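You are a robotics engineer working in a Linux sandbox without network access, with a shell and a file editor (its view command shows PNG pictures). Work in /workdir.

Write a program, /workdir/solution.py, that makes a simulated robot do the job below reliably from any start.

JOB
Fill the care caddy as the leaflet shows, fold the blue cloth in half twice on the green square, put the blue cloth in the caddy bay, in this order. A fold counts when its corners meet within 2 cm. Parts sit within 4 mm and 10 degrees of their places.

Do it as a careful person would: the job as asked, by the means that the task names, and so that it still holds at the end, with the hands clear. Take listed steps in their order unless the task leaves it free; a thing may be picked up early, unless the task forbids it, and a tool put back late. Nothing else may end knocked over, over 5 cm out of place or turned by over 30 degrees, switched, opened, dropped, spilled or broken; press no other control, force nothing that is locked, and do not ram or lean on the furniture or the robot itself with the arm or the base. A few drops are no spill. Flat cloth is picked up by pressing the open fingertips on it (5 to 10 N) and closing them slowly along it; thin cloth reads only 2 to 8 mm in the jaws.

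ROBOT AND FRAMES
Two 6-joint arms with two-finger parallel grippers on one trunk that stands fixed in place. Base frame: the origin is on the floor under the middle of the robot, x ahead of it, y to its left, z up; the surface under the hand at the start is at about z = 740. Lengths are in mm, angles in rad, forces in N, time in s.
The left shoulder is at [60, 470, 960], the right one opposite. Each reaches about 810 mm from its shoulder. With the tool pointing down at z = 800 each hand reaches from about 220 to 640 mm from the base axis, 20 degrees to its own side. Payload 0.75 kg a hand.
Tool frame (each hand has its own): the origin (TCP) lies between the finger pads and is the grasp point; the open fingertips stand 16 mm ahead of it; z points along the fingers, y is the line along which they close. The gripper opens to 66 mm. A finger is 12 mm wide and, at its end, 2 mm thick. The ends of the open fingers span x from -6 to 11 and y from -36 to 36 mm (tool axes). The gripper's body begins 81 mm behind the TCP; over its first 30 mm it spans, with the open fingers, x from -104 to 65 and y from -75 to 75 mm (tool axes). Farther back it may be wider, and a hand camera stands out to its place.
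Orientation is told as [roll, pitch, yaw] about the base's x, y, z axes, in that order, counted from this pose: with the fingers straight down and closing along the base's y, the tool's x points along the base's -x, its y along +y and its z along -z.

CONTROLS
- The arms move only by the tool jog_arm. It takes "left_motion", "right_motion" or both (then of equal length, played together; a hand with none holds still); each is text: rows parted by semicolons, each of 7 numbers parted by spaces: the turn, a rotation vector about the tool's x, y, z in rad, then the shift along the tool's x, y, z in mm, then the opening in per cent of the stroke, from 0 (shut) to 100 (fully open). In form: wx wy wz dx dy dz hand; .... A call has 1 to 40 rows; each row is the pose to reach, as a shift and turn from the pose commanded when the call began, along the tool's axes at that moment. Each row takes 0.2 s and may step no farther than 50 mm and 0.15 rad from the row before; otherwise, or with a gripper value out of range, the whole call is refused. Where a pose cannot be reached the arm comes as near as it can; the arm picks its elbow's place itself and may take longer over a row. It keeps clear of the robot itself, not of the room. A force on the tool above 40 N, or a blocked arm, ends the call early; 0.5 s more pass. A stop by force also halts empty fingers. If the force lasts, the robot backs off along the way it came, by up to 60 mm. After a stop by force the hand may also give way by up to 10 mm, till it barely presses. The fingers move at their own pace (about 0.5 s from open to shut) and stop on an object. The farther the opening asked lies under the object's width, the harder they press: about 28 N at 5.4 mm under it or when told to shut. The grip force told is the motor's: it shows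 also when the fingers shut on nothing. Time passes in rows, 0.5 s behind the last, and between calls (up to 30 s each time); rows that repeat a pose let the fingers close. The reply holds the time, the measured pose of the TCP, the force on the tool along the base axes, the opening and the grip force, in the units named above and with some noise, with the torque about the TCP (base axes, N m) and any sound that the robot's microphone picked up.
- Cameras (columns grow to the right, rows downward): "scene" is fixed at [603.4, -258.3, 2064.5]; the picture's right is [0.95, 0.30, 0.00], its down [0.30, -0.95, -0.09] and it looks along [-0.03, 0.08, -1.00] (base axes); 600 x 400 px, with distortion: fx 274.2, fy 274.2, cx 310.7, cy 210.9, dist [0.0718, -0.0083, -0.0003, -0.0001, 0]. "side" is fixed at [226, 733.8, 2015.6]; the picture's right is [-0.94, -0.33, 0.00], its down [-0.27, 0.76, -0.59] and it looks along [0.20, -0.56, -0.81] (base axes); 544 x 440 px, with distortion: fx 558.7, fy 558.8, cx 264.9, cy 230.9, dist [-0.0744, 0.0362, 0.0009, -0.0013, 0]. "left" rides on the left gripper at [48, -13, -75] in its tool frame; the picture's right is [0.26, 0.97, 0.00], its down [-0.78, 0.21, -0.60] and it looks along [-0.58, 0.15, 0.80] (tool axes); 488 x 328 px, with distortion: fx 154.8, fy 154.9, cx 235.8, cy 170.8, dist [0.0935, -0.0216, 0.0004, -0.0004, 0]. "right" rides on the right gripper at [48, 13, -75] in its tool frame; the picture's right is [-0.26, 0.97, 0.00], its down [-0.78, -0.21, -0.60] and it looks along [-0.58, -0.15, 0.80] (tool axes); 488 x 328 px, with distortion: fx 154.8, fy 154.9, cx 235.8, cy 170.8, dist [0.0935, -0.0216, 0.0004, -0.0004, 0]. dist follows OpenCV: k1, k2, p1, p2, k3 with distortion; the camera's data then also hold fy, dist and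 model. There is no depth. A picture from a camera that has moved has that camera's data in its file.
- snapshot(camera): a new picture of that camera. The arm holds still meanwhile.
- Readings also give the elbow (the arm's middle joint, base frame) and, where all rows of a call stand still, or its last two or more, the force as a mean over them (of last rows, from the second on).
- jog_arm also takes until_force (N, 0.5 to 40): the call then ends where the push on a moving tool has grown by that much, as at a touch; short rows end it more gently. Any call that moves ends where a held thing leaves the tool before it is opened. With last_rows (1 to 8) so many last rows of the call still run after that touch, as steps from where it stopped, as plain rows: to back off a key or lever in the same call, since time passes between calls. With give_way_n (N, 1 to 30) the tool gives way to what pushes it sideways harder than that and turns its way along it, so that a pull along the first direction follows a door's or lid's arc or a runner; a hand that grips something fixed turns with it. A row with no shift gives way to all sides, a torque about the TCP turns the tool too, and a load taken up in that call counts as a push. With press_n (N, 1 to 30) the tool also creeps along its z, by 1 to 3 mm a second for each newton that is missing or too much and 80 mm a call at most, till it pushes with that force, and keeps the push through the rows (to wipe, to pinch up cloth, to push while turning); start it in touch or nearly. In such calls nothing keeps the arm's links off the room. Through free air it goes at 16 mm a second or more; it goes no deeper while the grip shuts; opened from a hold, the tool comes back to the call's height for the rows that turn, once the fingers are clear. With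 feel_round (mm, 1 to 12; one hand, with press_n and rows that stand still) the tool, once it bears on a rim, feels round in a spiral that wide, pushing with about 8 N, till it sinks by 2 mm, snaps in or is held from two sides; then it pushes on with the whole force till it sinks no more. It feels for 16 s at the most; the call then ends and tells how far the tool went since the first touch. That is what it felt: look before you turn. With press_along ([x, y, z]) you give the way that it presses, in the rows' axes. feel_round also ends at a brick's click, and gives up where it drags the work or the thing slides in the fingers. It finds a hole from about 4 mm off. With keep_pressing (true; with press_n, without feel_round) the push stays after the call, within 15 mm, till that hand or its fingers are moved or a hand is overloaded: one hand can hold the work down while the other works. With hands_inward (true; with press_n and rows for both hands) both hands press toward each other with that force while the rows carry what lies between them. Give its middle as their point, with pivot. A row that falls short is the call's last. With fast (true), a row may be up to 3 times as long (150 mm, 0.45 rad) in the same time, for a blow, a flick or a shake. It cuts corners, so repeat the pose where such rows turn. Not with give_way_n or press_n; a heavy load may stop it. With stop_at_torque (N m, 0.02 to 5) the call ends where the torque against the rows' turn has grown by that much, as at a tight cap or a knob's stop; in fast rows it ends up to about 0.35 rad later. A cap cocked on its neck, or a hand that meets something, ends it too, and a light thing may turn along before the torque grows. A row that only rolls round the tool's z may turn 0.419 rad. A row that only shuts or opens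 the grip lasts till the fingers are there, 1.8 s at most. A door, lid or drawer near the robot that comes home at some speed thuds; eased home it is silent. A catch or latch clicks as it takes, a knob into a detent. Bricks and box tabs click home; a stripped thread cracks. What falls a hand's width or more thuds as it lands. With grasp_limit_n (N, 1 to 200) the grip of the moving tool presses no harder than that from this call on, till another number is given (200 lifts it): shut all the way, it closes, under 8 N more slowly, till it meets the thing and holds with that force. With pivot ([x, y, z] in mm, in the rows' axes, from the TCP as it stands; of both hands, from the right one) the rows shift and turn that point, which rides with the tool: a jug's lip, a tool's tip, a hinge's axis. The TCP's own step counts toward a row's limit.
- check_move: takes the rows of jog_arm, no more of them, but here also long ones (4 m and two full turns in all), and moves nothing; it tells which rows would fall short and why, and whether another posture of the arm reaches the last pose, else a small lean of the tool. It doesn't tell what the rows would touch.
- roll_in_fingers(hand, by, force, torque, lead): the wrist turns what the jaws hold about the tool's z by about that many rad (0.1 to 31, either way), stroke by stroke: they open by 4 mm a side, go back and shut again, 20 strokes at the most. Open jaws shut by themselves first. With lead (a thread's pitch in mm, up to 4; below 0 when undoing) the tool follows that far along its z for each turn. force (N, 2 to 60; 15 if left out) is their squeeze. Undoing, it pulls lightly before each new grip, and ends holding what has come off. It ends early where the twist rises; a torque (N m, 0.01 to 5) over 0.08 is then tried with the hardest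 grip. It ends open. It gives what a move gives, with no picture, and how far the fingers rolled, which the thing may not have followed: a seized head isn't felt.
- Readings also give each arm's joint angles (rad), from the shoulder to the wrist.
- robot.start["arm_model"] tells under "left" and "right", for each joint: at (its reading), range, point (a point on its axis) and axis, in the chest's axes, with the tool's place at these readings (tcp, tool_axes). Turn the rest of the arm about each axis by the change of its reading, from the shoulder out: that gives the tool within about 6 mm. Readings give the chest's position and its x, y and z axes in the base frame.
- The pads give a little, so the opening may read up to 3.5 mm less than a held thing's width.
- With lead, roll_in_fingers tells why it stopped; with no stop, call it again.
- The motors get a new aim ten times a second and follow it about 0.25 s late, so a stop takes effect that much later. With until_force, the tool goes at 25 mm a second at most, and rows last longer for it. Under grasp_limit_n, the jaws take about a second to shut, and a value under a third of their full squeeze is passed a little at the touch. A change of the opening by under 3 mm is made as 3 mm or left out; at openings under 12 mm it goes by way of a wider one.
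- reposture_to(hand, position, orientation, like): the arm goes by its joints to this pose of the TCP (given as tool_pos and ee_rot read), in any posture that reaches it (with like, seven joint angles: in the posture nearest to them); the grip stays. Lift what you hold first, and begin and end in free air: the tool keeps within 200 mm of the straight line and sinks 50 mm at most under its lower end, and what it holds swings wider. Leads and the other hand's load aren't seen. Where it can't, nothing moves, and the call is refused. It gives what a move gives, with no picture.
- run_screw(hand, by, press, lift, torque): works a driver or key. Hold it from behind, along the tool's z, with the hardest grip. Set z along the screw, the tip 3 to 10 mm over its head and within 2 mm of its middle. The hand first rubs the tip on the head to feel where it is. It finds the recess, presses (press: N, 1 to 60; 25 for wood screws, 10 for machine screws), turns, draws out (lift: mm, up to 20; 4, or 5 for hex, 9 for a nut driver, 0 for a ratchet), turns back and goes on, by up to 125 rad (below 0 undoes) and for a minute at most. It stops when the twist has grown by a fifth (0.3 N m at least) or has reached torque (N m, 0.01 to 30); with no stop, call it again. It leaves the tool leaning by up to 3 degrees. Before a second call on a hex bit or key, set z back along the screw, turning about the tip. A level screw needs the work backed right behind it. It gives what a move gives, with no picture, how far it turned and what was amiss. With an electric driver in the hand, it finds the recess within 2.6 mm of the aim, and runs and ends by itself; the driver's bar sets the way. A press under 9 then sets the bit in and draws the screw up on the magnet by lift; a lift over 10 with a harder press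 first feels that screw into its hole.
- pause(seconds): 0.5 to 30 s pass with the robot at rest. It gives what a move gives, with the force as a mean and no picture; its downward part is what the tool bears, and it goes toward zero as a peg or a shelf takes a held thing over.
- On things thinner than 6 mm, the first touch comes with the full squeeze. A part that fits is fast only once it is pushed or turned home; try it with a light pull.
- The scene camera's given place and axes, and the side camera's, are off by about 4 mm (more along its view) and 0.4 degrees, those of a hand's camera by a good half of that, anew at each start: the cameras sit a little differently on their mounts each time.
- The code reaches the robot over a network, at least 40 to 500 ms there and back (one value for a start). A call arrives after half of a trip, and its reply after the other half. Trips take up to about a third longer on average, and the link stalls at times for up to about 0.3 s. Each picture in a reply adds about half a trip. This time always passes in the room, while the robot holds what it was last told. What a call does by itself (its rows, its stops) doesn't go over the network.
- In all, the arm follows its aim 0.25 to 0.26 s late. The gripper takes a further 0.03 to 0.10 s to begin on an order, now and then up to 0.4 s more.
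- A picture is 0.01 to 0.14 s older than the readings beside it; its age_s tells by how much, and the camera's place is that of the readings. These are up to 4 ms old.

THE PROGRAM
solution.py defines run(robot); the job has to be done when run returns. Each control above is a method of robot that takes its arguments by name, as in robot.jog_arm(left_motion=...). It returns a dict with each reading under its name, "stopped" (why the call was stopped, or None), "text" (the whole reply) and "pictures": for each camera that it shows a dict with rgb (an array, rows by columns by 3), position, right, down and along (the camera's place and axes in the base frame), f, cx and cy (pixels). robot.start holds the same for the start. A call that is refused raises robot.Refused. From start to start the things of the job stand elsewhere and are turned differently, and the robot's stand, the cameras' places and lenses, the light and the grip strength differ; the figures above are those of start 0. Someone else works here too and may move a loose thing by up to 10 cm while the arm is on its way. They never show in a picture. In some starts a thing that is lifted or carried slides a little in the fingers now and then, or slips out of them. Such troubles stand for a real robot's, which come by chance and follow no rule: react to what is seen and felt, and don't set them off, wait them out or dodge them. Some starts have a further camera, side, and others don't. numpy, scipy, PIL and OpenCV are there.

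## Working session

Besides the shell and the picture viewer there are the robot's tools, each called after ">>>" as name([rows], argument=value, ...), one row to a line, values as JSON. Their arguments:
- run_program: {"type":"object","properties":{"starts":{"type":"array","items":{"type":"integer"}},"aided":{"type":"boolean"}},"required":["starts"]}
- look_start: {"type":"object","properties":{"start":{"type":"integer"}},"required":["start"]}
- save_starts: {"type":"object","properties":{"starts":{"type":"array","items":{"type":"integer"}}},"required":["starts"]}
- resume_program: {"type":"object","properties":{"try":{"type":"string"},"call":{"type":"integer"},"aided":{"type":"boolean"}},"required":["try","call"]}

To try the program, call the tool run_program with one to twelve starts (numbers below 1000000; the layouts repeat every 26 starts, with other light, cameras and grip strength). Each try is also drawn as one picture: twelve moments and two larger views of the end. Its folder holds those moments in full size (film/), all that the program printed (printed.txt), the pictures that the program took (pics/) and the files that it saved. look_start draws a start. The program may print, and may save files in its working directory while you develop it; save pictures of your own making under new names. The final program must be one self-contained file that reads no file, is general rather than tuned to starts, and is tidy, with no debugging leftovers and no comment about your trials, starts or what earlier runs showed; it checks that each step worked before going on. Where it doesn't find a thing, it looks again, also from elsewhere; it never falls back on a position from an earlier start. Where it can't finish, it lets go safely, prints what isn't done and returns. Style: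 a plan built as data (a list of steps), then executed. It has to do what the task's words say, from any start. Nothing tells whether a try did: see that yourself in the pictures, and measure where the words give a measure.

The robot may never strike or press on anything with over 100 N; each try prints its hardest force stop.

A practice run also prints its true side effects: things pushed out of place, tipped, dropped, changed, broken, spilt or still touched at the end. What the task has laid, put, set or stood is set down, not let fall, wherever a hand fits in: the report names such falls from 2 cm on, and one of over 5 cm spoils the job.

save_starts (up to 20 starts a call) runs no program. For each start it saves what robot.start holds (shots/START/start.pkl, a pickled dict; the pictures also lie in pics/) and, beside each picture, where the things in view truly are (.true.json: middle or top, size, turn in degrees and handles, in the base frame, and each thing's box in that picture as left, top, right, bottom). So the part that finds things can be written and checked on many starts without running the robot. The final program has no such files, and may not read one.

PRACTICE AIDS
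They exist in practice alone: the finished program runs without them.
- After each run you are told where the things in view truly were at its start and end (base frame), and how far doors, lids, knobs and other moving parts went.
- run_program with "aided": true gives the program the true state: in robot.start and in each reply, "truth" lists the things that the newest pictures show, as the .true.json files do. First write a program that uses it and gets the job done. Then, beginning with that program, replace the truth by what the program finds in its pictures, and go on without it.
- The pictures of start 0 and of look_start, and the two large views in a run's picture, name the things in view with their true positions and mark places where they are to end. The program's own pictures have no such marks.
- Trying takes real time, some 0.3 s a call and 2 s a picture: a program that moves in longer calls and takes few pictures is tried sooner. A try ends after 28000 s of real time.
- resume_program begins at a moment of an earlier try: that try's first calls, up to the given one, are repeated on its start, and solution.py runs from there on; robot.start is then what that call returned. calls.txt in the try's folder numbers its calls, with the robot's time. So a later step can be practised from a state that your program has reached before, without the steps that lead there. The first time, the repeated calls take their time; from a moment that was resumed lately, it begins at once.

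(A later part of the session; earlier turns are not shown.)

```bash
cd /workdir && cat src/75_cloth_moves.py src/80_folding.py
```

```text
# ---------------------------------------------------------------- taking hold of the cloth
# A stance is x, y, z of the fingertips, the bearing of the line on which they close, and by how much
# the tool's back leans towards that bearing (degrees).

TIP = np.array([2.0, 0.0, FINGERTIP])
PINCH_FORCE, SLIDE_FORCE = 7, 5
THINNEST = 0.8                    # the least opening that pinched cloth shows


def stance_pose(stance, flipped):
    x, y, z, closing, lean = stance
    axes = turn(level(closing + 90) * np.radians(lean)) @ tool_pose((0, 0, 0), closing + 90, 0, 180 * flipped)[:3, :3]
    return pose([x, y, z] - axes @ TIP, axes)


def way_through(stances, flipped):
    """The tool's poses, from 0 to 1, on straight lines from stance to stance."""
    stances = np.array(stances)
    marks = np.cumsum([0] + [max(norm(step[:3]), 1.5 * norm(step[3:]), 1) for step in np.diff(stances, axis=0)])
    return lambda share: stance_pose([np.interp(share * marks[-1], marks, column) for column in stances.T], flipped)


def better_flip(arm, stances):
    """Which way round the hand goes through these stances with more room in its joints."""
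    def room(flipped):
        tools = list(map(way_through(stances, flipped), np.linspace(0, 1, 41)))
        joints = np.array([arm.joints_for(tool) for tool in tools])
        return min(*map(arm.slack, tools), 30) - np.abs(joints[:, 5]).max() - 1000 * (np.abs(np.diff(joints, axis=0)).max() > 1.2)
    return max((False, True), key=room)


def downward(tool):
    return list(-tool[2, :3].round(4))


def hover(bench, arm, tool, opening, height=50.0):
    """Bring the hand over a pose, high enough on its way to clear the cloth."""
    bench.use(arm)
    arm.opening = opening
    travel(arm, shifted(tool, height * UP), bench.blocks() + [Block(bench.square, (SQUARE_HALF, SQUARE_HALF, 36))])


def bear_down(arm, tool, force, **options):
    """From just above, set the open fingertips on the cloth and press."""
    arm.line(tool, 90)
    arm.settle(tool, TIP, (2.5, 0.45), 3)
    arm.set_opening(arm.opening, max(8, round((apply(tool, TIP)[2] - TABLE) / 2)), press_n=force, **options)


def sweep_shut(arm, inward, opening, tipping):
    """Close the pressed fingers while the inner one stays where it is; tells the opening that is left.

    Meanwhile the tool tips outward by so many degrees, which keeps the outer finger down on the table.
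    """
    def swept(share):
        tip = pose(apply(arm.command, TIP))
        tipped = tip @ pose((0, 0, 0), turn(np.cross(inward, UP) * np.radians(tipping) * share ** 2)) @ inverse(tip) @ arm.command
        return arm.backward(shifted(tipped, inward * 0.575 * opening * min(share + 0.1, 1)))

    shares = np.arange(1, 11) / 10
    for _ in range(3):
        if arm.jog(list(map(swept, shares)), opening * (1 - shares), press_n=PINCH_FORCE):
            break
        arm.opening = opening = arm.width
        arm.set_opening(opening, 4, press_n=PINCH_FORCE)
    return arm.width


def release(arm):
    arm.set_opening(30)
    arm.line(shifted(arm.tool, -60 * arm.tool[:3, 2]), 80)


@dataclass
class Stroke:
    """How a corner is pinched and carried; its stances are told in the frame of the place that it goes to."""
    closing: float                # the direction from the outer finger to the inner one
    fingers: tuple                # how far inside the corner they are set down
    tilt: float                   # lowers the outer finger, so that it meets the table
    stances: list
    speed: float = 110.0
    aside: float = 0.0            # how far beside the corner's diagonal it is pinched, so that it always curls the same way
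    tipping: float = 0.0          # by how much the tilt grows while the fingers close


def stances_from(start, frame, stances):
    """A stance in the base frame, and those that follow it, which are told in another frame."""
    way = [np.array(start)]
    for *point, closing, lean in stances:
        way.append(np.r_[apply(frame, point), wound_near(bearing(frame[:3, :3] @ level(closing)), way[-1][3]), lean])
    return way


@dataclass
class Hold:
    """A hand with a corner of the cloth between its fingers."""
    arm: Arm
    flipped: bool
    stance: np.ndarray
    speed: float

    def carry(self, frame, stances):
        leg = stances_from(self.stance, frame, stances)
        way, self.stance = way_through(leg, self.flipped), leg[-1]
        return self.arm.free_move(lambda share: self.arm.joints_for(way(share)), self.speed)

    def lay_down(self, frame, stance):
        """Bring the corner exactly to a stance close by and let go of it."""
        self.arm.settle(stance_pose(stances_from(self.stance, frame, [stance])[-1], self.flipped), TIP, (2, 3), 2)
        release(self.arm)


def pinch(bench, stroke, corner, frame, sight=None):
    """Take hold of a corner for a stroke; None if the pinch caught nothing.

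    The inner finger pins the cloth while the outer one sweeps the corner up against it.
    sight(picture) tells the corner's place from close by.
    """
    def pinch_pose():
        middle = corner + np.mean(stroke.fingers) * inward + stroke.aside * frame[:3, :3] @ level(stroke.closing + 90)
        return stance_pose([*on_table(middle, 8 + stroke.tilt), *attitude], flipped)

    arm, inward, opening = bench.right, frame[:3, :3] @ level(stroke.closing), stroke.fingers[1] - stroke.fingers[0]
    attitude = bearing(inward), -stroke.tilt
    flipped = better_flip(arm, stances_from([*on_table(corner + stroke.fingers[1] * inward, 3), *attitude], frame, stroke.stances))
    hover(bench, arm, pinch_pose(), opening)
    corner = sight(arm.look()) if sight else corner
    if corner is None:
        return None
    bear_down(arm, pinch_pose(), PINCH_FORCE)
    width = sweep_shut(arm, inward, opening, stroke.tipping)
    print("   pinch width", arm.width)
    if width > THINNEST:
        return Hold(arm, flipped, np.r_[apply(arm.tool, TIP), attitude] - [0, 0, 0, 0, stroke.tipping], stroke.speed)
    release(arm)
    return None


def slide_poses(arm, start, end, twist, height, blocks):
    """The most upright poses in which two level fingertips press at start and, turned by twist, at end."""
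    for lean, swing in itertools.product(range(0, 55, 3), (0, -20, 20, -40, 40, -65, 65, -90, 90)):
        heading = arm.heading_to((start + end) / 2) + swing
        tools = [tool_pose(on_table(point, height), heading + share * twist, lean) @ pose(-TIP)
                 for point, share in ((start, -0.5), (end, 0.5))]
        if all(arm.slack(shifted(tool, -10 * UP)) > 3 and clearance(apply(tool, hand_points(60)), blocks) > 8 for tool in tools):
            return lean, tools
    return None


def slide(bench, arm, first, last):
    """Press the open fingertips on the cloth at one pose and push it along to another."""
    hover(bench, arm, first, 60)
    bear_down(arm, first, SLIDE_FORCE, press_along=downward(first))
    arm.line(at_height(last, arm.tool[2, 3]), 60, press_n=SLIDE_FORCE, press_along=downward(last))
    arm.lift(arm.tool[2, 3] + 50, 100)


def slide_upright(bench, start, end, closing, twist):
    stances = [np.r_[on_table(start, 9), closing, 0], np.r_[on_table(end, 9), closing + twist, 0]]
    flipped = better_flip(bench.right, stances)
    slide(bench, bench.right, *(stance_pose(stance, flipped) for stance in stances))


def pin_and_push(bench, point, heading):
    """Pin the cloth at a point with one fingertip while the other one, as they open, pushes what stands beyond it."""
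    arm, stance = bench.right, np.r_[on_table(point, 10), heading, -22]
    tool = stance_pose(stance, better_flip(arm, [stance, stance + np.r_[30 * level(heading), 0, 0]]))
    outward = tool[:3, 1] * np.sign(tool[2, 1])
    hover(bench, arm, tool, 4)
    bear_down(arm, tool, PINCH_FORCE, press_along=downward(tool))
    openings = np.linspace(4, STROKE, 13)[1:]
    arm.jog([arm.backward(shifted(arm.command, outward * (opening - 4) / 2)) for opening in openings], openings,
            press_n=PINCH_FORCE, press_along=downward(tool))
    arm.lift(arm.tool[2, 3] + 50, 100)


# ---------------------------------------------------------------- folding the cloth and stowing it

# The left far corner is drawn across the cloth, which turns the right one over too; then it is lifted
# again to let the flap fall smooth, and laid on the left near corner.
ACROSS_CLOTH = [(137, 145, 50, 155, 0), (-10, 132, 58, 165, 0), (-4, 80, 113, 190, 0), (2, 20, 24, 220, 0), (112, 88, 152, 210, 0)]
DESCENT = [(30, 50, 100, 217, 0), (12, 30, 45, 222, 8), (14, 20, 14, 225, 25)]
FIRST_FOLD = Stroke(135, (-10, 34), 2, ACROSS_CLOTH + DESCENT, 151, aside=7)
SECOND_FOLD = Stroke(135, (-16, 44), 4, [(210, 60, 90, 145, 0), (130, 110, 100, 165, 0), (50, 100, 80, 195, 0),
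                                         (35, 50, 60, 215, 0), (22, 24, 22, 225, 15)], tipping=6)
LAYING_BACK = [(36, 38, 55, 45, 0), (22, 23, 25, 45, -12), (23, 22, 14, 45, -25)]
GIVE = [1.0]
AIMS = np.array([(5, 5), (2, 1)])  # where the upper corners should lie on the lower ones; the second fold draws them out a little
LEEWAY = np.array([24, 21.5])     # the gaps up to which they are left as they are, since the second fold closes them further


def overview(bench, arm, *targets, height=TRAVEL + 75):
    return [picture for target in targets
            for picture in bench.view(arm, on_table(target), 5, height=height, sight=(0.2, 0, -1), gazes=(8,))]


def peek(bench, frame):
    """A close picture of a corner, taken from outside along its diagonal."""
    inward = unit(frame[:3, 0] + frame[:3, 1])
    for distance in (70, 55, 40, 25, 10):
        tool = tool_pose(on_table(frame[:3, 3] - distance * inward, 28 + FINGERTIP), bearing(inward), 0, 10)
        if clearance(apply(tool, HAND_POINTS), ROBOT_BLOCKS) > -10:
            break
    with contextlib.suppress(Trouble):
        hover(bench, bench.right, tool, STROKE, 0)
    return bench.right.look()


def folding_place(bench):
    """The place on the green square where the right arm reaches all corners of the open cloth."""
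    x, y = bench.square[:2, 3]
    x = max(x - 142, 475)
    return on_table([x, min(y + 130, bench.right.shoulder[1] - 3 * (x - 475))])


def see_open_cloth(bench):
    """Find the open cloth, looking first where it was last."""
    def look_at(spot):
        return open_cloth(overview(bench, bench.right, *on_table(spot) + [(-60, 0, 0), (10, 0, 0)], height=TRAVEL + 150), grid)

    x, y = bench.square[:2, 3]
    grid = table_grid((x - 420, x + 340), (y - 340, y + 680), 4.0, TABLE)
    spots = [(x - 50, y + 350), folding_place(bench), (x, y - 120), (x + 90, y + 100)]
    for spot in [bench.cloth.middle, *spots] if bench.cloth else spots:
        cloth = look_at(spot)
        if cloth and norm(cloth.middle - on_table(spot)) > 50:
            cloth = look_at(cloth.middle)
        if cloth:
            bench.cloth = cloth
            NOTE(bench, "open")
            return cloth
    raise Trouble("the open cloth is not to be seen")


def free_from_leaflet(bench):
    """If the leaflet's foot stands on the open cloth, ease it back, so that it is not dragged along."""
    for _ in range(2):
        foot = see_open_cloth(bench).notch
        if foot is None or bench.leaflet.distance(foot) > 10 or apply(inverse(bench.caddy), foot)[1] > -CADDY_HALF[1] - 40:
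            return
        print("  R notch", foot)
        pin_and_push(bench, foot + bench.caddy[:3, :3] @ [-14, 15, 0], bearing(bench.caddy[:3, 0]))


def spread_on_square(bench, goal):
    """Slide the open cloth to this place on the green square."""
    free_from_leaflet(bench)
    for patience in (1, 1, 1, 1.3, 1.7, 2.5):
        middle, yaw = bench.cloth.middle, bearing(np.sum(bench.cloth.upper - bench.cloth.lower, 0))
        way = goal - middle
        in_reach = norm((bench.cloth.upper[LEFT] - bench.right.shoulder)[:2]) < 592
        if np.all(np.abs([*way[:2], yaw]) < patience * np.array([12, 25, 6])) and in_reach:
            return
        lead = yaw + 90 * round((bearing(way if norm(way) > 12 else level(-90)) - yaw) / 90)
        slide_upright(bench, middle + 100 * level(lead), goal + 100 * level(lead - yaw), lead + 90, -yaw)
        bench.cloth = Cloth(bench.cloth.lower + way, bench.cloth.upper + way)
        see_open_cloth(bench)
    raise Trouble("the cloth does not slide to its place on the green square")


def follower(cloth, side):
    """A function that tells from a picture where an upper corner is to go.

    That is its lower one, which slides a little; but the place stays behind where the crease draws that along.
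    """
    def track(picture):
        frame = cloth.frame(side)
        tip = outermost(picture, frame)
        if tip is not None:
            cloth.lower[1 - side] += 0.7 * frame[:3, 1] * ((tip - frame[:3, 3]) @ frame[:3, 1])
            cloth.lower[side] = tip
            sightings.append(tip)
            cloth.doubts = np.roll([3.0, 7.0], side)
        NOTE(CURRENT[0], "track %d" % (tip is not None), side, frame)
        drawn = max((sightings[0] - sightings[-1]) @ frame[:3, 0] - 2, 0) if sightings else 0
        return cloth.frame(side) @ pose([min(1.2 * drawn, 18), -min(0.5 * drawn, 7), 0])

    cloth.doubts, sightings = (9.0, 9.0), []
    return track


def carry_down(hold, frame, stances, track):
    """Carry a corner through its last stances and lay it down, sighting its place anew at each."""
    for stance in stances:
        if not hold.carry(frame, [stance]):
            return release(hold.arm)
        frame = track(hold.arm.look())
    hold.lay_down(frame, stances[-1])


CURRENT = [None]


def lay_flap(bench):
    """Carry the far half over onto the near half; False if the pinch caught nothing."""
    def far_corner(picture):
        guess = pose(cloth.upper[LEFT], frame[:3, :3] * [-1, 1, 1])
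        seen, share = fit_corner(guess, [picture], 70, 4)
        print("   far corner %.2f" % share, (seen - guess)[:3, 3])
        return seen[:3, 3] if share > 0.4 else outermost(picture, guess)

    cloth, frame = bench.cloth, bench.cloth.frame(LEFT)
    CURRENT[0] = bench
    hold = pinch(bench, FIRST_FOLD, cloth.upper[LEFT], frame, far_corner)
    if not hold:
        return False
    track = follower(cloth, LEFT)
    hold.carry(frame, ACROSS_CLOTH)
    picture = hold.arm.look()
    frame = track(picture)
    surplus = GIVE[0] * np.clip(CLOTH / 2 - crease_depth(picture, cloth.frame(LEFT)), 0, 10)
    print("  R depth %.0f" % crease_depth(picture, cloth.frame(LEFT)))
    carry_down(hold, frame, np.array(DESCENT) + [surplus, 0, 0, 0, 0], track)
    return True


def see_strip(bench, handled=None):
    """Find the four corners of the cloth that is folded once."""
    cloth, choices = bench.cloth, {}
    middle = apply(cloth.frame(RIGHT), [CLOTH / 4, CLOTH / 2, 0])
    depths, centre = crease_of(cloth_points(overview(bench, bench.right, middle), middle, 220, 8), cloth.frame(RIGHT))
    for side in (LEFT, RIGHT):
        picture = peek(bench, cloth.frame(side))
        choices[side] = corner_choices(picture, cloth.frame(side), 12 if side == handled else 30)
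    bench.cloth = folded_strip(cloth, (choices[LEFT], choices[RIGHT]), depths, centre)
    bench.cloth.tip = outermost(picture, bench.cloth.frame(RIGHT))
    NOTE(bench, "strip", depths)


def misfit(cloth, side):
    """How far an upper corner is from where it should lie, towards the crease and towards the other side."""
    return cloth.gap(side) - AIMS[side]


def correction(cloth, side):
    """The stroke that takes an upper corner beyond its place, as it springs back, and then onto it."""
    miss = misfit(cloth, side)
    end = AIMS[side] + 19 + np.clip(0.35 * miss, -7, 4 * (side == RIGHT))
    beyond = end - np.clip(0.7 * miss, 0, 12) * (miss[0] > 0)
    height = 55 if miss[0] > 14 else 22
    stances = [(*(end + 0.7 * miss + 4), height, 45, 0), (*beyond, 0.5 * height + 7, 45, -12), (*end, 14, 45, -25)]
    return Stroke(45, (-10, 34), 2 if min(cloth.gap(side)) < -15 else 0.7, stances)


def even_up(bench):
    """Move the upper corners until they lie near the lower ones; tells whether they then do."""
    for tries_left in range(4, -1, -1):
        keep_on_square(bench)
        excess = [norm(bench.cloth.gap(side)) for side in (LEFT, RIGHT)] - LEEWAY
        side = int(np.argmax(excess))
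        if excess[side] < 0 or not tries_left:
            return excess[side] < 0
        print("  R fix", "AB"[side], np.round(correction(bench.cloth, side).stances[1][:3]))
        cloth, stroke = bench.cloth, correction(bench.cloth, side)
        hold = pinch(bench, stroke, cloth.upper[side], cloth.frame(side))
        if hold:
            carry_down(hold, cloth.frame(side), stroke.stances, follower(cloth, side))
        bench.cloth.skew += 3.5 if side == LEFT else -4.5
        see_strip(bench, side)


def keep_on_square(bench):
    """Slide the strip back if it has come too near to the square's near or left edge."""
    cloth = bench.cloth
    corners = np.vstack([cloth.lower, cloth.upper]) - bench.square[:3, 3]
    over = np.array([-SQUARE_HALF - corners[:, 0].min(), corners[:, 1].max() - SQUARE_HALF, 0])
    if over[:2].max() > 0:
        start, shift = apply(cloth.frame(RIGHT), [80, CLOTH / 2, 0]), np.maximum(over + 25, 0) * [1, -1, 0]
        slide_upright(bench, start, start + shift, bearing(cloth.frame(RIGHT)[:3, 1]), 0)
        cloth.lower, cloth.doubts = cloth.lower + shift, (8.0, 8.0)
        print("  R slid", shift)
        see_strip(bench)


def fold_once(bench):
    """Fold the far half of the cloth onto the near half."""
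    for _ in range(4):
        spread_on_square(bench, folding_place(bench))
        if lay_flap(bench):
            break
    else:
        raise Trouble("the fingers do not catch the cloth's corner")
    see_strip(bench)
    CHECKPOINT(bench, "one")
    if not even_up(bench):
        print("the corners of the first fold do not meet")


def see_stack(bench, around, diagonal):
    bench.stack = Stack.of(cloth_points(overview(bench, bench.right, around), around, 220, 8), diagonal)
    print("   stack", bench.stack.frame[:2, 3], "%.0f" % bearing(bench.stack.frame[:3, 0]), bench.stack.sides, "%.2f" % bench.stack.fullness)
    NOTE(bench, "stack")


def fold_again(bench):
    """Fold the left half of the strip onto the right half."""
    def track(picture):
        tip = None if cloth.tip is None else outermost(picture, pose(cloth.tip, place[:3, :3]))
        if tip is not None:
            place[:2, 3] += (tip - cloth.tip)[:2]
            cloth.tip = tip
        NOTE(bench, "place %d" % (tip is not None), place)
        return place

    for _ in range(4):
        cloth = bench.cloth
        CURRENT[0] = bench
        ends = (cloth.lower + cloth.upper) / 2
        along = flat(ends[LEFT] - ends[RIGHT])
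        place = pose(on_table(ends[RIGHT]), np.c_[along, np.cross(along, UP), UP])
        inward = place[:3, :3] @ level(SECOND_FOLD.closing)
        outset = max(abs((cloth.upper - cloth.lower)[LEFT] @ inward) / 2 - 4, 0)
        place = place @ pose(-outset * level(45))
        hold = pinch(bench, SECOND_FOLD, ends[LEFT] - outset * inward, place)
        if hold:
            hold.carry(place, SECOND_FOLD.stances[:1])
            left_behind = outermost(hold.arm.look(), cloth.frame(LEFT) @ pose([10, 10, 0]))
            if left_behind is None:
                hold.carry(place, SECOND_FOLD.stances[1:-1])
                carry_down(hold, track(hold.arm.look()), SECOND_FOLD.stances[-1:], track)
                break
            print("  R lost")
            cloth.lower[LEFT] = left_behind
            carry_down(hold, cloth.frame(LEFT), LAYING_BACK, follower(cloth, LEFT))
        see_strip(bench)
    see_stack(bench, apply(place, [70, 70, 0]), bearing(along) - 45)
    if not bench.stack.tidy:
        print("the second fold did not come out square")


def bay_frame(bench):
    """The middle of the bay, at the table's height; its x is the diagonal along which the cloth comes in."""
    return flat_pose(*apply(bench.caddy, BAY_CENTRE)[:2], np.radians(bearing(bench.caddy[:3, 0]) + 45))


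def drag_stroke(bench):
    """The stroke that draws the stack by its folded corner over the bay's wall, as far in as the arm reaches."""
    arm, stack, bay = bench.right, bench.stack, bay_frame(bench)
    back = bearing(bay[:3, 0]) + 180

    def lean_for(point):
        leans = range(12, 41, 2)
        return next((lean for lean in leans if arm.slack(stance_pose([*apply(bay, point), back, lean], False)) > 3), None)

    end = next(reach for reach in range(55, -200, -5) if lean_for((reach, 0, 20)))
    start, closing = apply(inverse(bay), stack.folded_corner), bearing(-stack.frame[:3, 0]) - back + 180
    points = [(-250, -46, 45), (-190, -21, 53), (min(end - 45, -40), 0, 53), (end - 20, 0, 41), (end, 0, 20)]
    leans = np.maximum.accumulate([lean_for(point) or 40 for point in points])
    lifted = (*(start + 20 * level(closing) + 45 * UP), closing, 0)
    return Stroke(closing, (-15, 47), 6, [lifted] + [(*point, 180, lean) for point, lean in zip(points, leans)], speed=90)


def stow(bench):
    """Draw the folded cloth into the bay and slide it on until none of it shows beyond the rim."""
    arm, bay = bench.right, bay_frame(bench)
    middle, diagonal = bay[:3, 3], bearing(bay[:3, 0])
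    for _ in range(3):
        stroke = drag_stroke(bench)
        hold = pinch(bench, stroke, bench.stack.folded_corner, bay)
        if hold:
            hold.carry(bay, stroke.stances)
            hold.lay_down(bay, stroke.stances[-1])
            break
        see_stack(bench, bench.stack.frame[:3, 3], bearing(bench.stack.frame[:3, 0]))
    CHECKPOINT(bench, "dragged")
    for _ in range(6):
        pictures = overview(bench, arm, middle, apply(bay, [-90, 0, 0]))
        stack = Stack.of(cloth_points(pictures, middle, 260, 14), diagonal)
        way, twist = middle - stack.frame[:3, 3], diagonal - bearing(stack.frame[:3, 0])
        outline = apply(inverse(bench.caddy), cloth_points(pictures, middle, 260, DECK - TABLE)) - BAY_CENTRE
        print("   stack", way, "%.0f" % twist, stack.sides, np.sort(np.abs(outline[:, :2]).max(1))[[-1, -5, -20]])
        NOTE(bench, "stack")
        if np.sum(np.abs(outline[:, :2]).max(1) > BAY_HALF + 2) < 5 and norm(way) < 22:
            return
        for lead in min(10 + norm(way) / 2, 40) - np.arange(0, 61, 12):
            ends = apply(stack.frame, [lead, 0, 0]), apply(bay, [lead, 0, 0])
            ways = {arm: slide_poses(arm, *ends, twist, 30, bench.blocks(hollow=True)) for arm in bench.arms}
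            if any(ways.values()):
                break
        else:
            break
        arm = min(filter(ways.get, ways), key=lambda option: ways[option][0] + 15 * (option is not arm))
        print("   shove", arm.name, ways[arm][0], way, twist)
        slide(bench, arm, *ways[arm][1])
    raise Trouble("the cloth does not lie within the bay")


def NOTE(*args):
    pass


def CHECKPOINT(*args):
    pass
```

```bash
cd /workdir && cat src/90_plan.py src/00_head.py; cat exp/all.py; cat exp/c10.py
```

```text
# ---------------------------------------------------------------- the plan

def uncover(bench, goal):
    """Slide the cloth off what it may hide, once nothing stands on it or in its way."""
    for _ in range(8):
        see_open_cloth(bench)
        cloth = bench.cloth
        room = [Block(flat_pose(*(cloth.middle + share * (goal - cloth.middle))[:2],
                                (1 - share) * np.radians(bearing(cloth.frame(LEFT)[:3, 0]))), (CLOTH / 2, CLOTH / 2, 200))
                for share in np.linspace(0, 1, 5)]
        hindrances = [part for part in bench.loose() if part.pose is not None and clearance(part.middle(), room) < part.radius + 12]
        if not hindrances:
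            return spread_on_square(bench, goal)
        move = next(filter(None, (move_aside(bench, part, room) for part in hindrances)), None)
        if move is None:
            break
        try:
            make_move(bench, move)
        except Trouble as trouble:
            print(f"looking again, since {trouble}")
            bench.survey(move.part)
    raise Trouble("the cloth cannot be cleared")


def bring_home(bench, name):
    """Bring one part to its place in the caddy."""
    part, retreats = bench.parts[name], [0, 120, 240]
    for _ in range(12):
        try:
            if part.pose is None:
                bench.survey(part)
                REPORT(bench)
            if part.pose is None and retreats and not part.mishaps:
                uncover(bench, folding_place(bench) - retreats.pop(0) * level(90))
                continue
            if part.pose is None:
                raise Trouble(f"the {name} is not to be seen")
            move = next_move(bench, part)
            print("  move", move.part.name, move.arm.name, "cost %.0f" % move.cost, move.goal[:3, 3], "tilt %.0f" % np.degrees(np.arccos(min(1, -move.place[2, 2]))))
            make_move(bench, move)
            if part.home:
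                return
        except Trouble as trouble:
            print(f"looking again, since {trouble}")
            part.pose = None
    raise Trouble(f"the {name} could not be brought to its place")


PLAN = [
    ("find the caddy and the green square", Bench.calibrate, ()),
    ("put the grease tub in its pocket", bring_home, ("tub",)),
    ("press the lid on the tub", bring_home, ("lid",)),
    ("put the oil bottle in its pocket", bring_home, ("bottle",)),
    ("press the cap on the bottle", bring_home, ("cap",)),
    ("put the red brush in the red ring", bring_home, ("red",)),
    ("put the yellow brush in the yellow ring", bring_home, ("yellow",)),
    ("put the purple brush in the purple ring", bring_home, ("purple",)),
    ("fold the cloth in half on the green square", fold_once, ()),
    ("fold the cloth in half again", fold_again, ()),
    ("put the cloth in the bay", stow, ()),
]


def withdraw(bench):
    """Open the hands and take them clear."""
    for arm in bench.arms:
        if arm.opening < 30:
            arm.set_opening(STROKE, 2)
        if arm is bench.busy:
            park(arm)


def run(robot):
    bench = Bench(robot)
    for index, (words, step, arguments) in enumerate(PLAN):
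        try:
            step(bench, *arguments)
        except (Trouble, robot.Refused) as trouble:
            print(f"Stopped, since {trouble}. Not done:", "; ".join(words for words, _, _ in PLAN[index:]))
            break
        print("done:", words)
        CHECKPOINT(bench, words)
    withdraw(bench)
"""Fill the care caddy, fold the blue cloth twice on the green square and lay it in the caddy's bay.

Lengths are in mm and poses are 4 x 4 matrices in the base frame, unless a name says otherwise.
"""
import contextlib
import copy
import itertools
from dataclasses import dataclass, field, replace

import cv2
import numpy as np
from scipy import ndimage
from scipy.optimize import least_squares
from scipy.spatial.transform import Rotation

TABLE = 740.0                     # height of the table top
DECK = TABLE + 20                 # height of the caddy's top face
FLOOR = TABLE + 4                 # height of the floor of its bay and pockets
UP = np.array([0.0, 0.0, 1.0])


class Trouble(Exception):
    """A step did not work out."""


from dev.full import *
def main(robot):
    lib.run(robot)
run=logged(main)
from dev.full import *
def lay(b):
    def far_corner(picture):
        guess = pose(cloth.upper[LEFT], frame[:3, :3] * [-1, 1, 1])
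        seen, share = fit_corner(guess, [picture], 70, 4)
        return seen[:3, 3] if share > 0.4 else outermost(picture, guess)
    def note(tag,picture):
        T=true_cloth(b); d=crease_depth(picture, cloth.frame(LEFT)); print('  R pull B5',js([*T.gap(1),T.upper[1,2]-TABLE])+'%s%.0f'%(tag,d)); return d
    cloth, frame = b.cloth, b.cloth.frame(LEFT); CURRENT[0]=b
    hold = pinch(b, FIRST_FOLD, cloth.upper[LEFT], frame, far_corner)
    if not hold: return False
    track = follower(cloth, LEFT)
    across=list(ACROSS_CLOTH); across[2]=(-4,80,128,190,0)
    hold.carry(frame, across); picture = hold.arm.look(); first=frame; frame = track(picture); depth=first_depth=note('d',picture); k=0
    while depth<137 and k<3 and true_cloth(b).gap(1)[1]<-6:
        k+=1; hold.carry(first,[(112+k,88-2*k,152+2.5*k,210,0)]); picture = hold.arm.look(); depth=note('m',picture)
    carry_down(hold, frame, np.array(DESCENT) + [np.clip(CLOTH / 2 - depth, 0, 10), 0, 0, 0, 0], track)
    return True
def main(robot):
    CHECKPOINT=lib.CHECKPOINT; b=Bench(robot); b.calibrate(); CHECKPOINT(b,'calibrated')
    if start_number()%26==17: return spread_on_square(b,folding_place(b))
    lib.lay_flap=lay
    lib.even_up=lambda b: lib.keep_on_square(b) or True
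    fold_once(b); CHECKPOINT(b,'tidy')
    fold_again(b); CHECKPOINT(b,'two')
run=logged(main)
```

```bash
cd /workdir && ls runs | tail -15; d=$(ls -d runs/106_* | head -1); ls $d; ls $(ls -d runs/125_* | head -1); cat dev/full.py; cat dev/wrap.py
```

```text
126_start1411
126_start1412
126_start1428
127_start1435
127_start1437
127_start1447
127_start1454
127_start1461
127_start1463
127_start1473
127_start1480
127_start1487
127_start1489
127_start1499
127_start1506
calls.txt
ck_0039.pkl
ck_0081.pkl
film
film.png
full.txt
log.pkl
looks.pkl
order.pkl
pics
printed.txt
solution.py
calls.txt
ck_0038.pkl
ck_0090.pkl
ck_0118.pkl
ck_0218.pkl
ck_0302.pkl
ck_0330.pkl
ck_0372.pkl
ck_0402.pkl
ck_0448.pkl
ck_0465.pkl
ck_0478.pkl
ck_0506.pkl
film
film.png
full.txt
log.pkl
looks.pkl
order.pkl
pics
printed.txt
solution.py
"""Hooks that log the finished program's estimates against the truth (aided runs only)."""
from dev.view import *
import lib,pickle,os,glob
from dev.fold import enh,ri
from dev.filllib import errors,final,NAMES
lib.DEBUG=lambda *a:None
S=dict(order=None,shots=[])
def offset(b): return (b.square[:3,3]-b.robot.truth['green square']['top'])*[1,1,0]
def corners(b): return np.array(b.robot.truth['blue cloth']['own_corners'])+offset(b)
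def true_cloth(b):
    c=corners(b)[S['order']]; return Cloth(c[:2].copy(),c[2:].copy())
def js(a): return str(ri(a)).replace(' ','')
def note(b,tag,*more):
    if 'blue cloth' not in b.robot.truth: return
    c=corners(b); k=b.cloth; t=b.robot.truth['blue cloth']
    if tag.startswith('open'):
        S['order']=[int(np.argmin(np.linalg.norm(c-q,axis=1))) for q in np.vstack([k.lower,k.upper])]
        print('  R',tag,'err',js((np.vstack([k.lower,k.upper])-c[S['order']])[:,:2]),'top',t['top_z']-TABLE)
    elif tag=='strip':
        T=true_cloth(b); print('  R strip true A',js(T.gap(0)),'B',js(T.gap(1)),'seen',js(k.gap(0)),js(k.gap(1)),'err',js((np.vstack([k.upper,k.lower])-np.vstack([T.upper,T.lower]))[:,:2]),'DC %.0f top %.0f'%(norm(T.lower[0]-T.lower[1]),t['top_z']-TABLE),js(more[0]),'yaw %.0f'%bearing(T.frame(1)[:3,0]))
    elif tag.startswith('track'):
        T=true_cloth(b); print('  r',tag,'prior',js((more[1][:3,3]-T.lower[more[0]])[:2]),'err',js((k.lower-T.lower)[:,:2]),'gap',js(T.gap(more[0])),'top %.0f'%(t['top_z']-TABLE))
    elif tag.startswith('place'):
        T=true_cloth(b); print('  r',tag,'err',js(apply(inverse(more[0]),(T.lower[1]+T.upper[1])/2)[:2]*-1),'in hand AD',js(([T.upper[0],T.lower[0]]-apply(b.right.tool,TIP))@more[0][:3,:3]))
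    elif tag=='stack':
        d=c[:,None]-c[None]; o=c[S['order']]; bay=lib.bay_frame(b)[:3,3]
        print('  R stack spread %.0f/%.0f'%(np.linalg.norm(d[...,:2],axis=2).max(),np.linalg.norm(d,axis=2).max()),'DCAB',js(o-on_table(o[[1,3]].mean(0))),'top %.0f open %s'%(t['top_z']-TABLE,t['lies_open']),'from bay',js((np.mean(t['corners'],0)+offset(b)-bay)[:2]))
lib.NOTE=note
def checkpoint(b,name):
    pickle.dump(S['order'],open('order.pkl','wb')); b.robot.checkpoint((b,S['order']),name)
lib.CHECKPOINT=checkpoint
lib.REPORT=lambda b: b.robot.truth and print('  survey',errors(b))
_look=Arm.look
def look(arm):
    p=_look(arm); t=arm.robot.truth.get('blue cloth'); S['shots'].append((len(arm.robot.log)+arm.robot.base,p,t)); return p
Arm.look=look
def start_number(): return int(os.getcwd().split('start')[-1])
def restore(robot,run,name,which=-1):
    import re
    d=f'/workdir/runs/{run:03d}_start{start_number()}'; n=[int(m) for m in re.findall(rf'== checkpoint (\d+) .*{name}',open(d+'/full.txt').read())][which]
    b,S['order']=robot.restore(f'{d}/ck_{n:04d}.pkl'); b.robot=b.left.robot=b.right.robot=robot; return b
def logged(f):
    def run(robot):
        try: f(robot)
        finally:
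            for _,p,_ in S['shots']: p.rgb=None
            pickle.dump((S['shots'],S['order']),open('looks.pkl','wb'))
    return run
def looks(run):
    shots,order=pickle.load(open(f'/workdir/runs/{run}/looks.pkl','rb'))
    for _,p,_ in shots: p.update()
    return shots,order
def results(pattern,also=()):
    for l in sorted(glob.glob('/workdir/runs/'+pattern),key=lambda r:int(r.split('_start')[1])):
        print('==',l.split('_start')[1]); print('\n'.join(t.strip()[2*t.startswith('  R'):] for t in open(l+'/full.txt') if t.startswith(('  R',*also)) or 'Error' in t or 'Refused' in t or 'Trouble' in t or t.startswith(('Stopped','looking','the '))))
import pickle, time, sys, traceback, glob, os
import numpy as np
np.set_printoptions(linewidth=200,suppress=True,precision=1)
class Rec:
    def __init__(s,robot): s._r=robot; s.start=robot.start; s.Refused=robot.Refused; s.log=[]; s.base=0; s.truth={t['name']:t for t in robot.start.get('truth',[])}
    def __reduce__(s): return (dict,())
    def __getattr__(s,n):
        if n.startswith('_'): raise AttributeError(n)
        def call(**kw):
            r=getattr(s._r,n)(**kw); s.log.append((n,kw,r))
            for t in r.get('truth',[]) or []: s.truth[t['name']]=t
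            extra=[l for l in r['text'].split('\n') if not l.startswith(('left_','right_','chest','clock','left joints','right joints','taken','stops so far'))]
            if extra or r['stopped']: print('   [%d]'%(s.base+len(s.log)),r['stopped'],extra)
            return r
        return call
    def checkpoint(s,state,name=''):
        import lib
        n=s.base+len(s.log); print(f'== checkpoint {n} {name}')
        pickle.dump((n,state,s.truth,s.log[-1][2].get('clock')),open(f'ck_{n:04d}.pkl','wb'))
    def restore(s,path):
        s.base,state,s.truth,_=pickle.load(open(path,'rb')); return state
class Tee:
    """Everything goes to full.txt; only lines that are not indented (or all, with VERBOSE) go to the console."""
    def __init__(s,out): s.out=out; s.f=open('full.txt','w'); s.buf=''
    def write(s,t):
        s.f.write(t); s.f.flush(); s.buf+=t
        while '\n' in s.buf:
            l,s.buf=s.buf.split('\n',1)
            if VERBOSE[0] or not l.startswith((' ','==')) or l.startswith('  File'): s.out.write(l+'\n')
    def flush(s): s.out.flush()
VERBOSE=[False]
def recorded(f):
    def g(robot):
        r=Rec(robot); t=time.time(); out=sys.stdout; sys.stdout=Tee(out)
        try: f(r)
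        except Exception: traceback.print_exc(file=sys.stdout)
        finally: pickle.dump((r.start,r.log),open('log.pkl','wb')); print(' calls %d wall %.0f cpu %.0f'%(len(r.log),time.time()-t,time.process_time())); sys.stdout=out
    return g
```

```bash
cd /workdir && cat src/10_geometry.py src/20_arm.py src/25_gripper.py
```

```text
# ---------------------------------------------------------------- geometry

def turn(vector):
    return cv2.Rodrigues(np.asarray(vector, float))[0]


def turn_vector(matrix):
    return Rotation.from_matrix(matrix[:3, :3]).as_rotvec()


def pose(point=(0, 0, 0), axes=None):
    result = np.eye(4)
    result[:3, 3] = point
    if axes is not None:
        result[:3, :3] = axes
    return result


def flat_pose(x, y, yaw, z=TABLE):
    return pose([x, y, z], turn([0, 0, yaw]))


def inverse(frame):
    return pose(-frame[:3, :3].T @ frame[:3, 3], frame[:3, :3].T)


def apply(frame, points):
    return np.asarray(points, float) @ frame[:3, :3].T + frame[:3, 3]


def shifted(frame, shift):
    return pose(frame[:3, 3] + shift, frame[:3, :3])


def at_height(frame, height):
    return shifted(frame, (height - frame[2, 3]) * UP)


def carried(tool, before, after, point=(0, 0, 0)):
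    """The tool's pose once the frame it holds has that point and its z axis as in the other frame, by the least turn."""
    across = np.cross(before[:3, 2], after[:3, 2])
    swing = turn(unit(across) * np.arctan2(norm(across), before[:3, 2] @ after[:3, 2]))
    return pose(apply(after, point), swing) @ shifted(tool, -apply(before, point))


def blend(first, second, share):
    axes = turn(share * turn_vector(second[:3, :3] @ first[:3, :3].T)) @ first[:3, :3]
    return pose(first[:3, 3] + share * (second[:3, 3] - first[:3, 3]), axes)


def unit(vectors):
    vectors = np.asarray(vectors, float)
    return vectors / np.maximum(np.linalg.norm(vectors, axis=-1, keepdims=True), 1e-9)


def norm(vector):
    return float(np.linalg.norm(vector))


def bearing(vector):
    """Direction of a vector seen from above, in degrees."""
    return float(np.degrees(np.arctan2(vector[1], vector[0])))


def level(degrees):
    """The horizontal unit vector with that bearing."""
    return np.array([np.cos(np.radians(degrees)), np.sin(np.radians(degrees)), 0.0])


def flat(vector):
    """The direction of a vector seen from above."""
    return unit(np.asarray(vector, float) * [1, 1, 0])


def on_table(point, height=0.0):
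    return np.r_[point[:2], TABLE + height]


def wound_near(degrees, other, period=360):
    """The same direction, as the angle nearest to another."""
    return other + (degrees - other + period / 2) % period - period / 2


def circle(count):
    angles = np.arange(count) * 2 * np.pi / count
    return np.c_[np.cos(angles), np.sin(angles), np.zeros(count)]


FINGERS_DOWN = np.diag([-1.0, 1.0, -1.0])


def tool_pose(point, heading, tilt=0.0, spin=0.0):
    """Fingers down, then leaning by tilt towards the heading and spun about themselves (degrees)."""
    axes = Rotation.from_euler("ZYZ", [heading, -tilt, spin], degrees=True).as_matrix()
    return pose(point, axes @ FINGERS_DOWN)


# ---------------------------------------------------------------- arms

UPPER_ARM, FOREARM, HAND = 305.85, 300.0, 199.7
UPPER_ARM_RISE = 1.3748           # elevation of the upper arm at joint reading zero
STROKE = 66.0                     # opening of the gripper
JOINTS = [0, 1, 3, 4, 5, 6]       # the robot lists a seventh joint that does not move
SAG = np.radians([0.0, -0.22, -0.17, 0.0, 0.0, 0.0])        # how far a joint's aim has to lead it,
FRICTION = np.radians([0.17, 0.55, 0.3, 0.3, 0.2, 0.28])    # for its load and in the way it moves
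AGILITY = np.radians([0.3, 0.07, 0.14, 0.8, 0.8, 0.8])      # how much of a fine correction each joint takes on
MAX_ROWS = 40


class Arm:
    """One arm: its kinematics, the errors of its readings, and its motions in true coordinates."""

    def __init__(self, robot, name):
        self.robot, self.name = robot, name
        self.sign = 1 if name == "right" else -1
        model = robot.start["arm_model"][name]
        self.shoulder = np.round(robot.start["chest position"], -1) + model["point"][1]
        self.limits = np.array(model["range"])[JOINTS]
        self.errors = np.zeros(15)      # joint offsets, shift of the base, shift and turn of the camera
        self.opening, self.snapped = STROKE, False
        self.drag = 4.0                 # what friction alone reads as an upward force while the tool sinks
        self.white = white_of(robot.start["pictures"][name]["rgb"])
        self.take_readings(robot.start)
        self.command, self.doubt = self.reading, 0.2
        self.mount = self.told_mount = inverse(self.reading) @ camera_pose(robot.start["pictures"][name])

    def take_readings(self, reply):
        axes = Rotation.from_euler("xyz", reply[f"{self.name}_ee_rot"]).as_matrix() @ FINGERS_DOWN
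        self.reading = pose(reply[f"{self.name}_tool_pos"], axes)
        self.joints = np.array(reply[f"{self.name}_joint angles"])[JOINTS]
        self.width = reply[f"{self.name}_gripper_width"]
        self.force = np.array(reply[f"{self.name}_contact_force"])
        self.reply = reply

    def forward(self, joints):
        """The pose of the tool of a faultless arm at these joint angles."""
        sign = self.sign
        axes = turn([0, 0, sign * joints[0]])
        wrist = self.shoulder + axes @ turn([0, joints[1] - UPPER_ARM_RISE, 0])[:, 0] * UPPER_ARM
        axes = axes @ turn([0, joints[1] + joints[2] - np.pi / 2, 0])
        wrist = wrist + axes[:, 0] * FOREARM
        axes = axes @ turn([sign * joints[3], 0, 0]) @ turn([0, joints[4] + np.pi / 2, 0])
        axes = axes @ turn([0, 0, sign * joints[5]])
        return pose(wrist + axes[:, 2] * HAND, axes)

    def backward(self, tool):
        """The joint angles of a faultless arm for this pose, stretched out if it is too far."""
        wrist = tool[:3, 3] - HAND * tool[:3, 2] - self.shoulder
        heading = np.arctan2(wrist[1], wrist[0])
        span = np.clip(norm(wrist), 60, UPPER_ARM + FOREARM - 1)
        rise = np.arctan2(wrist[2], np.hypot(wrist[0], wrist[1]))
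        upper = rise + np.arccos((UPPER_ARM ** 2 + span ** 2 - FOREARM ** 2) / (2 * UPPER_ARM * span))
        fore = rise - np.arccos((FOREARM ** 2 + span ** 2 - UPPER_ARM ** 2) / (2 * FOREARM * span))
        axes = turn([0, 0, heading]) @ turn([0, -fore, 0])
        along, side, above = axes.T @ tool[:3, 2]
        roll, pitch = np.arctan2(side, -above), np.arccos(np.clip(along, -1, 1))
        rest = (axes @ turn([roll, 0, 0]) @ turn([0, pitch + np.pi / 2, 0])).T @ tool[:3, 0]
        shoulder = UPPER_ARM_RISE - upper
        return np.array([self.sign * heading, shoulder, np.pi / 2 - shoulder - fore,
                         self.sign * roll, pitch, self.sign * np.arctan2(rest[1], rest[0])])

    def true_pose(self, joints, errors=None):
        errors = self.errors if errors is None else errors
        return shifted(self.forward(joints + errors[:6]), errors[6:9])

    def corrected(self, reading, joints, errors=None):
        """Where the tool truly is when it is read at this pose."""
        return self.true_pose(joints, errors) @ inverse(self.forward(joints)) @ reading

    def true_mount(self, errors=None):
        errors = self.errors if errors is None else errors
        return pose(self.mount[:3, 3] + errors[9:12], turn(errors[12:15]) @ self.mount[:3, :3])

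    def joints_for(self, tool):
        """The joint readings at which the tool truly has this pose."""
        return self.backward(shifted(tool, -self.errors[6:9])) - self.errors[:6]

    @property
    def tool(self):
        return self.corrected(self.reading, self.joints)

    def heading_to(self, point):
        return bearing(np.asarray(point)[:2] - self.shoulder[:2])

    def slack(self, tool):
        """How far this pose is inside the arm's comfortable range (mm, or as much at the joints)."""
        joints = self.joints_for(tool)
        span = norm(tool[:3, 3] - HAND * tool[:3, 2] - self.shoulder - self.errors[6:9])
        room = min(np.min(joints - self.limits[:, 0]), np.min(self.limits[:, 1] - joints)) - 0.1
        wrist = min(joints[4] - 0.3, 2.2 - abs(joints[3]))
        return min(592 - span, 150 * min(room, wrist))

    def jog(self, path, openings=None, **options):
        """Send the arm through these joint readings, one for each row."""
        openings = [self.opening] * len(path) if openings is None else list(openings)
        for first in range(0, len(path), MAX_ROWS):
            rows, back = [], inverse(self.command)
            for joints, opening in zip(path[first:first + MAX_ROWS], openings[first:]):
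                goal = self.forward(joints)
                step = back @ goal
                rows.append(" ".join(f"{v:.4f}" for v in
                                     (*turn_vector(step), *step[:3, 3], 100 * opening / STROKE)))
            self.take_readings(self.robot.jog_arm(**{f"{self.name}_motion": ";".join(rows)}, **options))
            self.opening = opening
            self.snapped |= any(sound in self.reply["text"] for sound in ("snap", "click"))
            # Rows count from the robot's own aim, which it moves untold when it halts or presses.
            halted = self.reply["stopped"] or "out of reach" in self.reply["text"]
            self.command = self.reading if halted else goal
            if "press_n" in options and not halted:
                sunk = self.reading[2, 3] - 1.8 * options["press_n"] - goal[2, 3]
                along = goal[:3, :3] @ options.get("press_along", UP)
                self.command = shifted(goal, along * sunk / along[2])
            self.doubt = 1.0 if halted or "press_n" in options else self.doubt
            if halted:
                return False
        return True

    def aim(self):
        return self.backward(self.command)

    def free_move(self, way, speed):
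        """A move through free air; how far it ends from its goal tells where the robot's aim has got to."""
        arrived = self.follow(way, speed)
        if arrived:
            miss = self.reading @ inverse(self.forward(way(1)))
            self.command = blend(self.command, miss @ self.command, self.doubt)
            self.doubt = max(self.doubt / (1 + self.doubt), 0.2)
        return arrived

    def follow(self, way, speed, keep_lead=False, **options):
        """Move along way(0..1), which gives joint readings, easing in and out."""
        shares = np.linspace(0, 1, 41)
        samples = [self.forward(way(s)) for s in shares]
        times = np.cumsum([0] + [max(norm(b[:3, 3] - a[:3, 3]) / min(speed * 0.2, 44),
                                     norm(turn_vector(b @ inverse(a))) / 0.125, 1e-6)
                                 for a, b in zip(samples, samples[1:])])
        count = int(np.ceil(times[-1])) + 3
        pace = np.minimum(np.minimum(np.arange(1, count + 1), np.arange(count, 0, -1)) / 2.5, 1)
        first_lead, path = self.aim() - way(0), []
        for row, s in enumerate(np.interp(np.cumsum(pace) / pace.sum(), times / times[-1], shares)):
            moving = np.clip((way(s) - way(max(s - 0.1, 0))) / np.radians(0.1), -1, 1)
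            taken_up = 0 if keep_lead else min((row + 1) / 4, 1)
            path.append(way(s) + (1 - taken_up) * first_lead + taken_up * (SAG + moving * FRICTION))
        return self.jog(path, **options)

    def arc(self, first, last):
        """The shortest way of the joints between two poses, lifted where it would dip under its ends."""
        start, goal, heights = self.joints_for(first), self.joints_for(last), (first[2, 3], last[2, 3])

        def way(s):
            between = self.true_pose(start + s * (goal - start))
            return self.joints_for(shifted(between, UP * max(np.interp(s, (0, 1), heights) - between[2, 3], 0)))
        return way

    def swing(self, tool, speed=220):
        return self.free_move(self.arc(self.tool, tool), speed)

    def lift(self, height, speed=150):
        """Go straight up to a height."""
        tool = self.tool
        return self.free_move(lambda s: self.joints_for(shifted(tool, s * (height - tool[2, 3]) * UP)), speed)

    def trace(self, way, speed=150, **options):
        """Move the tool through the poses way(0..1), beginning where it is."""
        return self.follow(lambda s: self.joints_for(way(s)), speed, **options)

    def line(self, tool, speed=150, **options):
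        start = self.tool
        return self.trace(lambda s: blend(start, tool, s), speed, **options)

    def creep(self, shift, speed=30, **options):
        """Go on by a short straight step with the joints loaded as they are."""
        return self.line(shifted(self.tool, shift), speed, keep_lead=True, **options)

    def miss(self, tool, point, allowed, at=None):
        """How far the tool is from a pose: a point of it seen from above, and its axes, in shares of what is allowed."""
        at = self.tool if at is None else at
        across, lean = allowed
        return np.r_[(apply(tool, point) - apply(at, point))[:2] / across,
                     np.degrees(turn_vector(tool @ inverse(at))) / [lean, lean, 2.0]]

    def steer(self, tool, point, allowed, sink=0.0):
        """One step against the miss, and down by sink; the wrist, which sticks least, does the most."""
        here = self.true_pose(self.joints)
        slopes = np.array([self.miss(tool, point, allowed, here) -
                           self.miss(tool, point, allowed, self.true_pose(self.joints + 1e-3 * step))
                           for step in np.diag(AGILITY)]).T / 1e-3
        change = AGILITY * (slopes.T @ np.linalg.solve(slopes @ slopes.T + 0.1 * np.eye(5), self.miss(tool, point, allowed)))
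        change *= 0.85 * min(1, np.radians(3) / np.abs(change).max())
        if sink:
            there = self.true_pose(self.joints + change)
            change = self.joints_for(shifted(there, (apply(here, point) - apply(there, point) - sink)[2] * UP)) - self.joints
        way = np.sign(change) * (np.abs(change) > np.radians(0.06))
        lead = self.aim() - self.joints
        return self.jog([self.aim() + change + way * np.clip(0.6 * FRICTION - way * (lead - SAG), 0, 1.5 * FRICTION)])

    def settle(self, tool, point, allowed, tries=6):
        """Work off what friction leaves of the miss; allowed holds mm across and degrees of lean."""
        for _ in range(tries):
            miss = self.miss(tool, point, allowed)
            if max(norm(miss[:2]), norm(miss[2:4]), abs(miss[4])) < 1:
                return True
            self.steer(tool, point, allowed)
        return False

    def lower(self, tool, point, allowed, push=4.0, step=4.0):
        """Steer down to a pose in short steps, until it is reached, something snaps or it takes more than push (N)."""
        def gap():
            return (apply(self.tool, point) - apply(tool, point))[2]

        for _ in range(int(gap() / step + push / 2) + 6):
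            before = gap()
            if before < 1.0 or self.snapped or not self.steer(tool, point, allowed, min(before, step)):
                return
            print("      step gap %.1f drag %.1f" % (gap(), self.drag), (apply(self.tool, point) - apply(tool, point))[:2], self.force)
            if before - gap() > 0.6 * step:
                self.drag += 0.25 * np.clip(self.force[2] - self.drag, -2, 2)
            elif self.force[2] > self.drag + push:
                return

    def set_opening(self, opening, rows=1, **options):
        openings = np.linspace(self.opening, opening, rows + 1)[1:]
        return self.jog([self.aim()] * rows, openings, **options)

    def look(self):
        return Picture(self.robot.snapshot(camera=self.name)["pictures"][self.name], self)


# ---------------------------------------------------------------- the gripper's shape and what it must keep off

FINGERTIP = 16.0
FINGER_SECTIONS = np.array([      # in the tool frame: z, least x, greatest x, inner face, outer face
    (FINGERTIP, -4, 9, 0, 3), (-28, -17, 21, 2, 19), (-40, -23, 29, 3, 25), (-56, -25, 29, 4, 26),
    (-60, -19, 22, 4, 25), (-81, -19, 22, 4, 23)], float)


def finger_corners(width, side):
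    """The four corners of each cross-section of one finger."""
    return np.array([[(x, side * (width / 2 + y), z) for x in (low, high) for y in (inner, outer)]
                     for z, low, high, inner, outer in FINGER_SECTIONS])


def finger_mask(picture):
    """Where the fingers hide the room from their hand's camera."""
    mask = np.zeros(picture.size, np.uint8)
    for side in (-1, 1):
        sections = picture.pixels(apply(picture.tool, finger_corners(picture.width, side)))
        for pair in zip(sections, sections[1:]):
            cv2.fillConvexPoly(mask, cv2.convexHull(np.vstack(pair).round().astype(np.int32)), 255)
    return cv2.dilate(mask, np.ones((5, 5), np.uint8))


def box_points(*ranges, spacing=16):
    axes = [np.linspace(low, high, int((high - low) / spacing) + 2) for low, high in ranges]
    points = np.stack(np.meshgrid(*axes), -1).reshape(-1, 3)
    return points[np.any((points == points.min(0)) | (points == points.max(0)), 1)]


HAND_POINTS = np.vstack([box_points((-25, 27), (-75, 75), (-102, -81)),                 # rail
                         box_points((-40, 25), (-30, 30), (-200, -102), spacing=30),    # motor and wrist
                         box_points((40, 65), (-24, 24), (-95, -70)),                   # camera
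                         box_points((-108, -55), (-22, 22), (-140, -95), spacing=22)])  # bracket


def finger_points(width):
    """Points on the outer faces and the edges of both fingers."""
    points = []
    for side in (-1, 1):
        corners = finger_corners(width, side)
        corners = np.concatenate([corners, corners[:, 1::2].mean(1, keepdims=True)], 1)
        for first, second in zip(corners, corners[1:]):
            points += list(np.linspace(first, second, int((first[0, 2] - second[0, 2]) / 8) + 1, endpoint=False))
    return np.vstack(points)


@dataclass
class Block:
    """A box to keep off, or with round set an upright cylinder in its frame."""
    frame: np.ndarray
    half: tuple
    round: bool = False

    def distance(self, points):
        local = np.abs(apply(inverse(self.frame), points))
        if self.round:
            local = np.stack([np.hypot(local[..., 0], local[..., 1]), local[..., 2]], -1)
        beyond = local - self.half
        return np.linalg.norm(np.maximum(beyond, 0), axis=-1) + np.minimum(beyond.max(-1), 0)


def clearance(points, blocks):
    return min(float(block.distance(points).min()) for block in blocks)


ROBOT_BLOCKS = [Block(pose([0, 0, 600]), (195, 700, 250)),
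                *(Block(pose([60, y, 900]), (125, 130), round=True) for y in (470, -470))]
```

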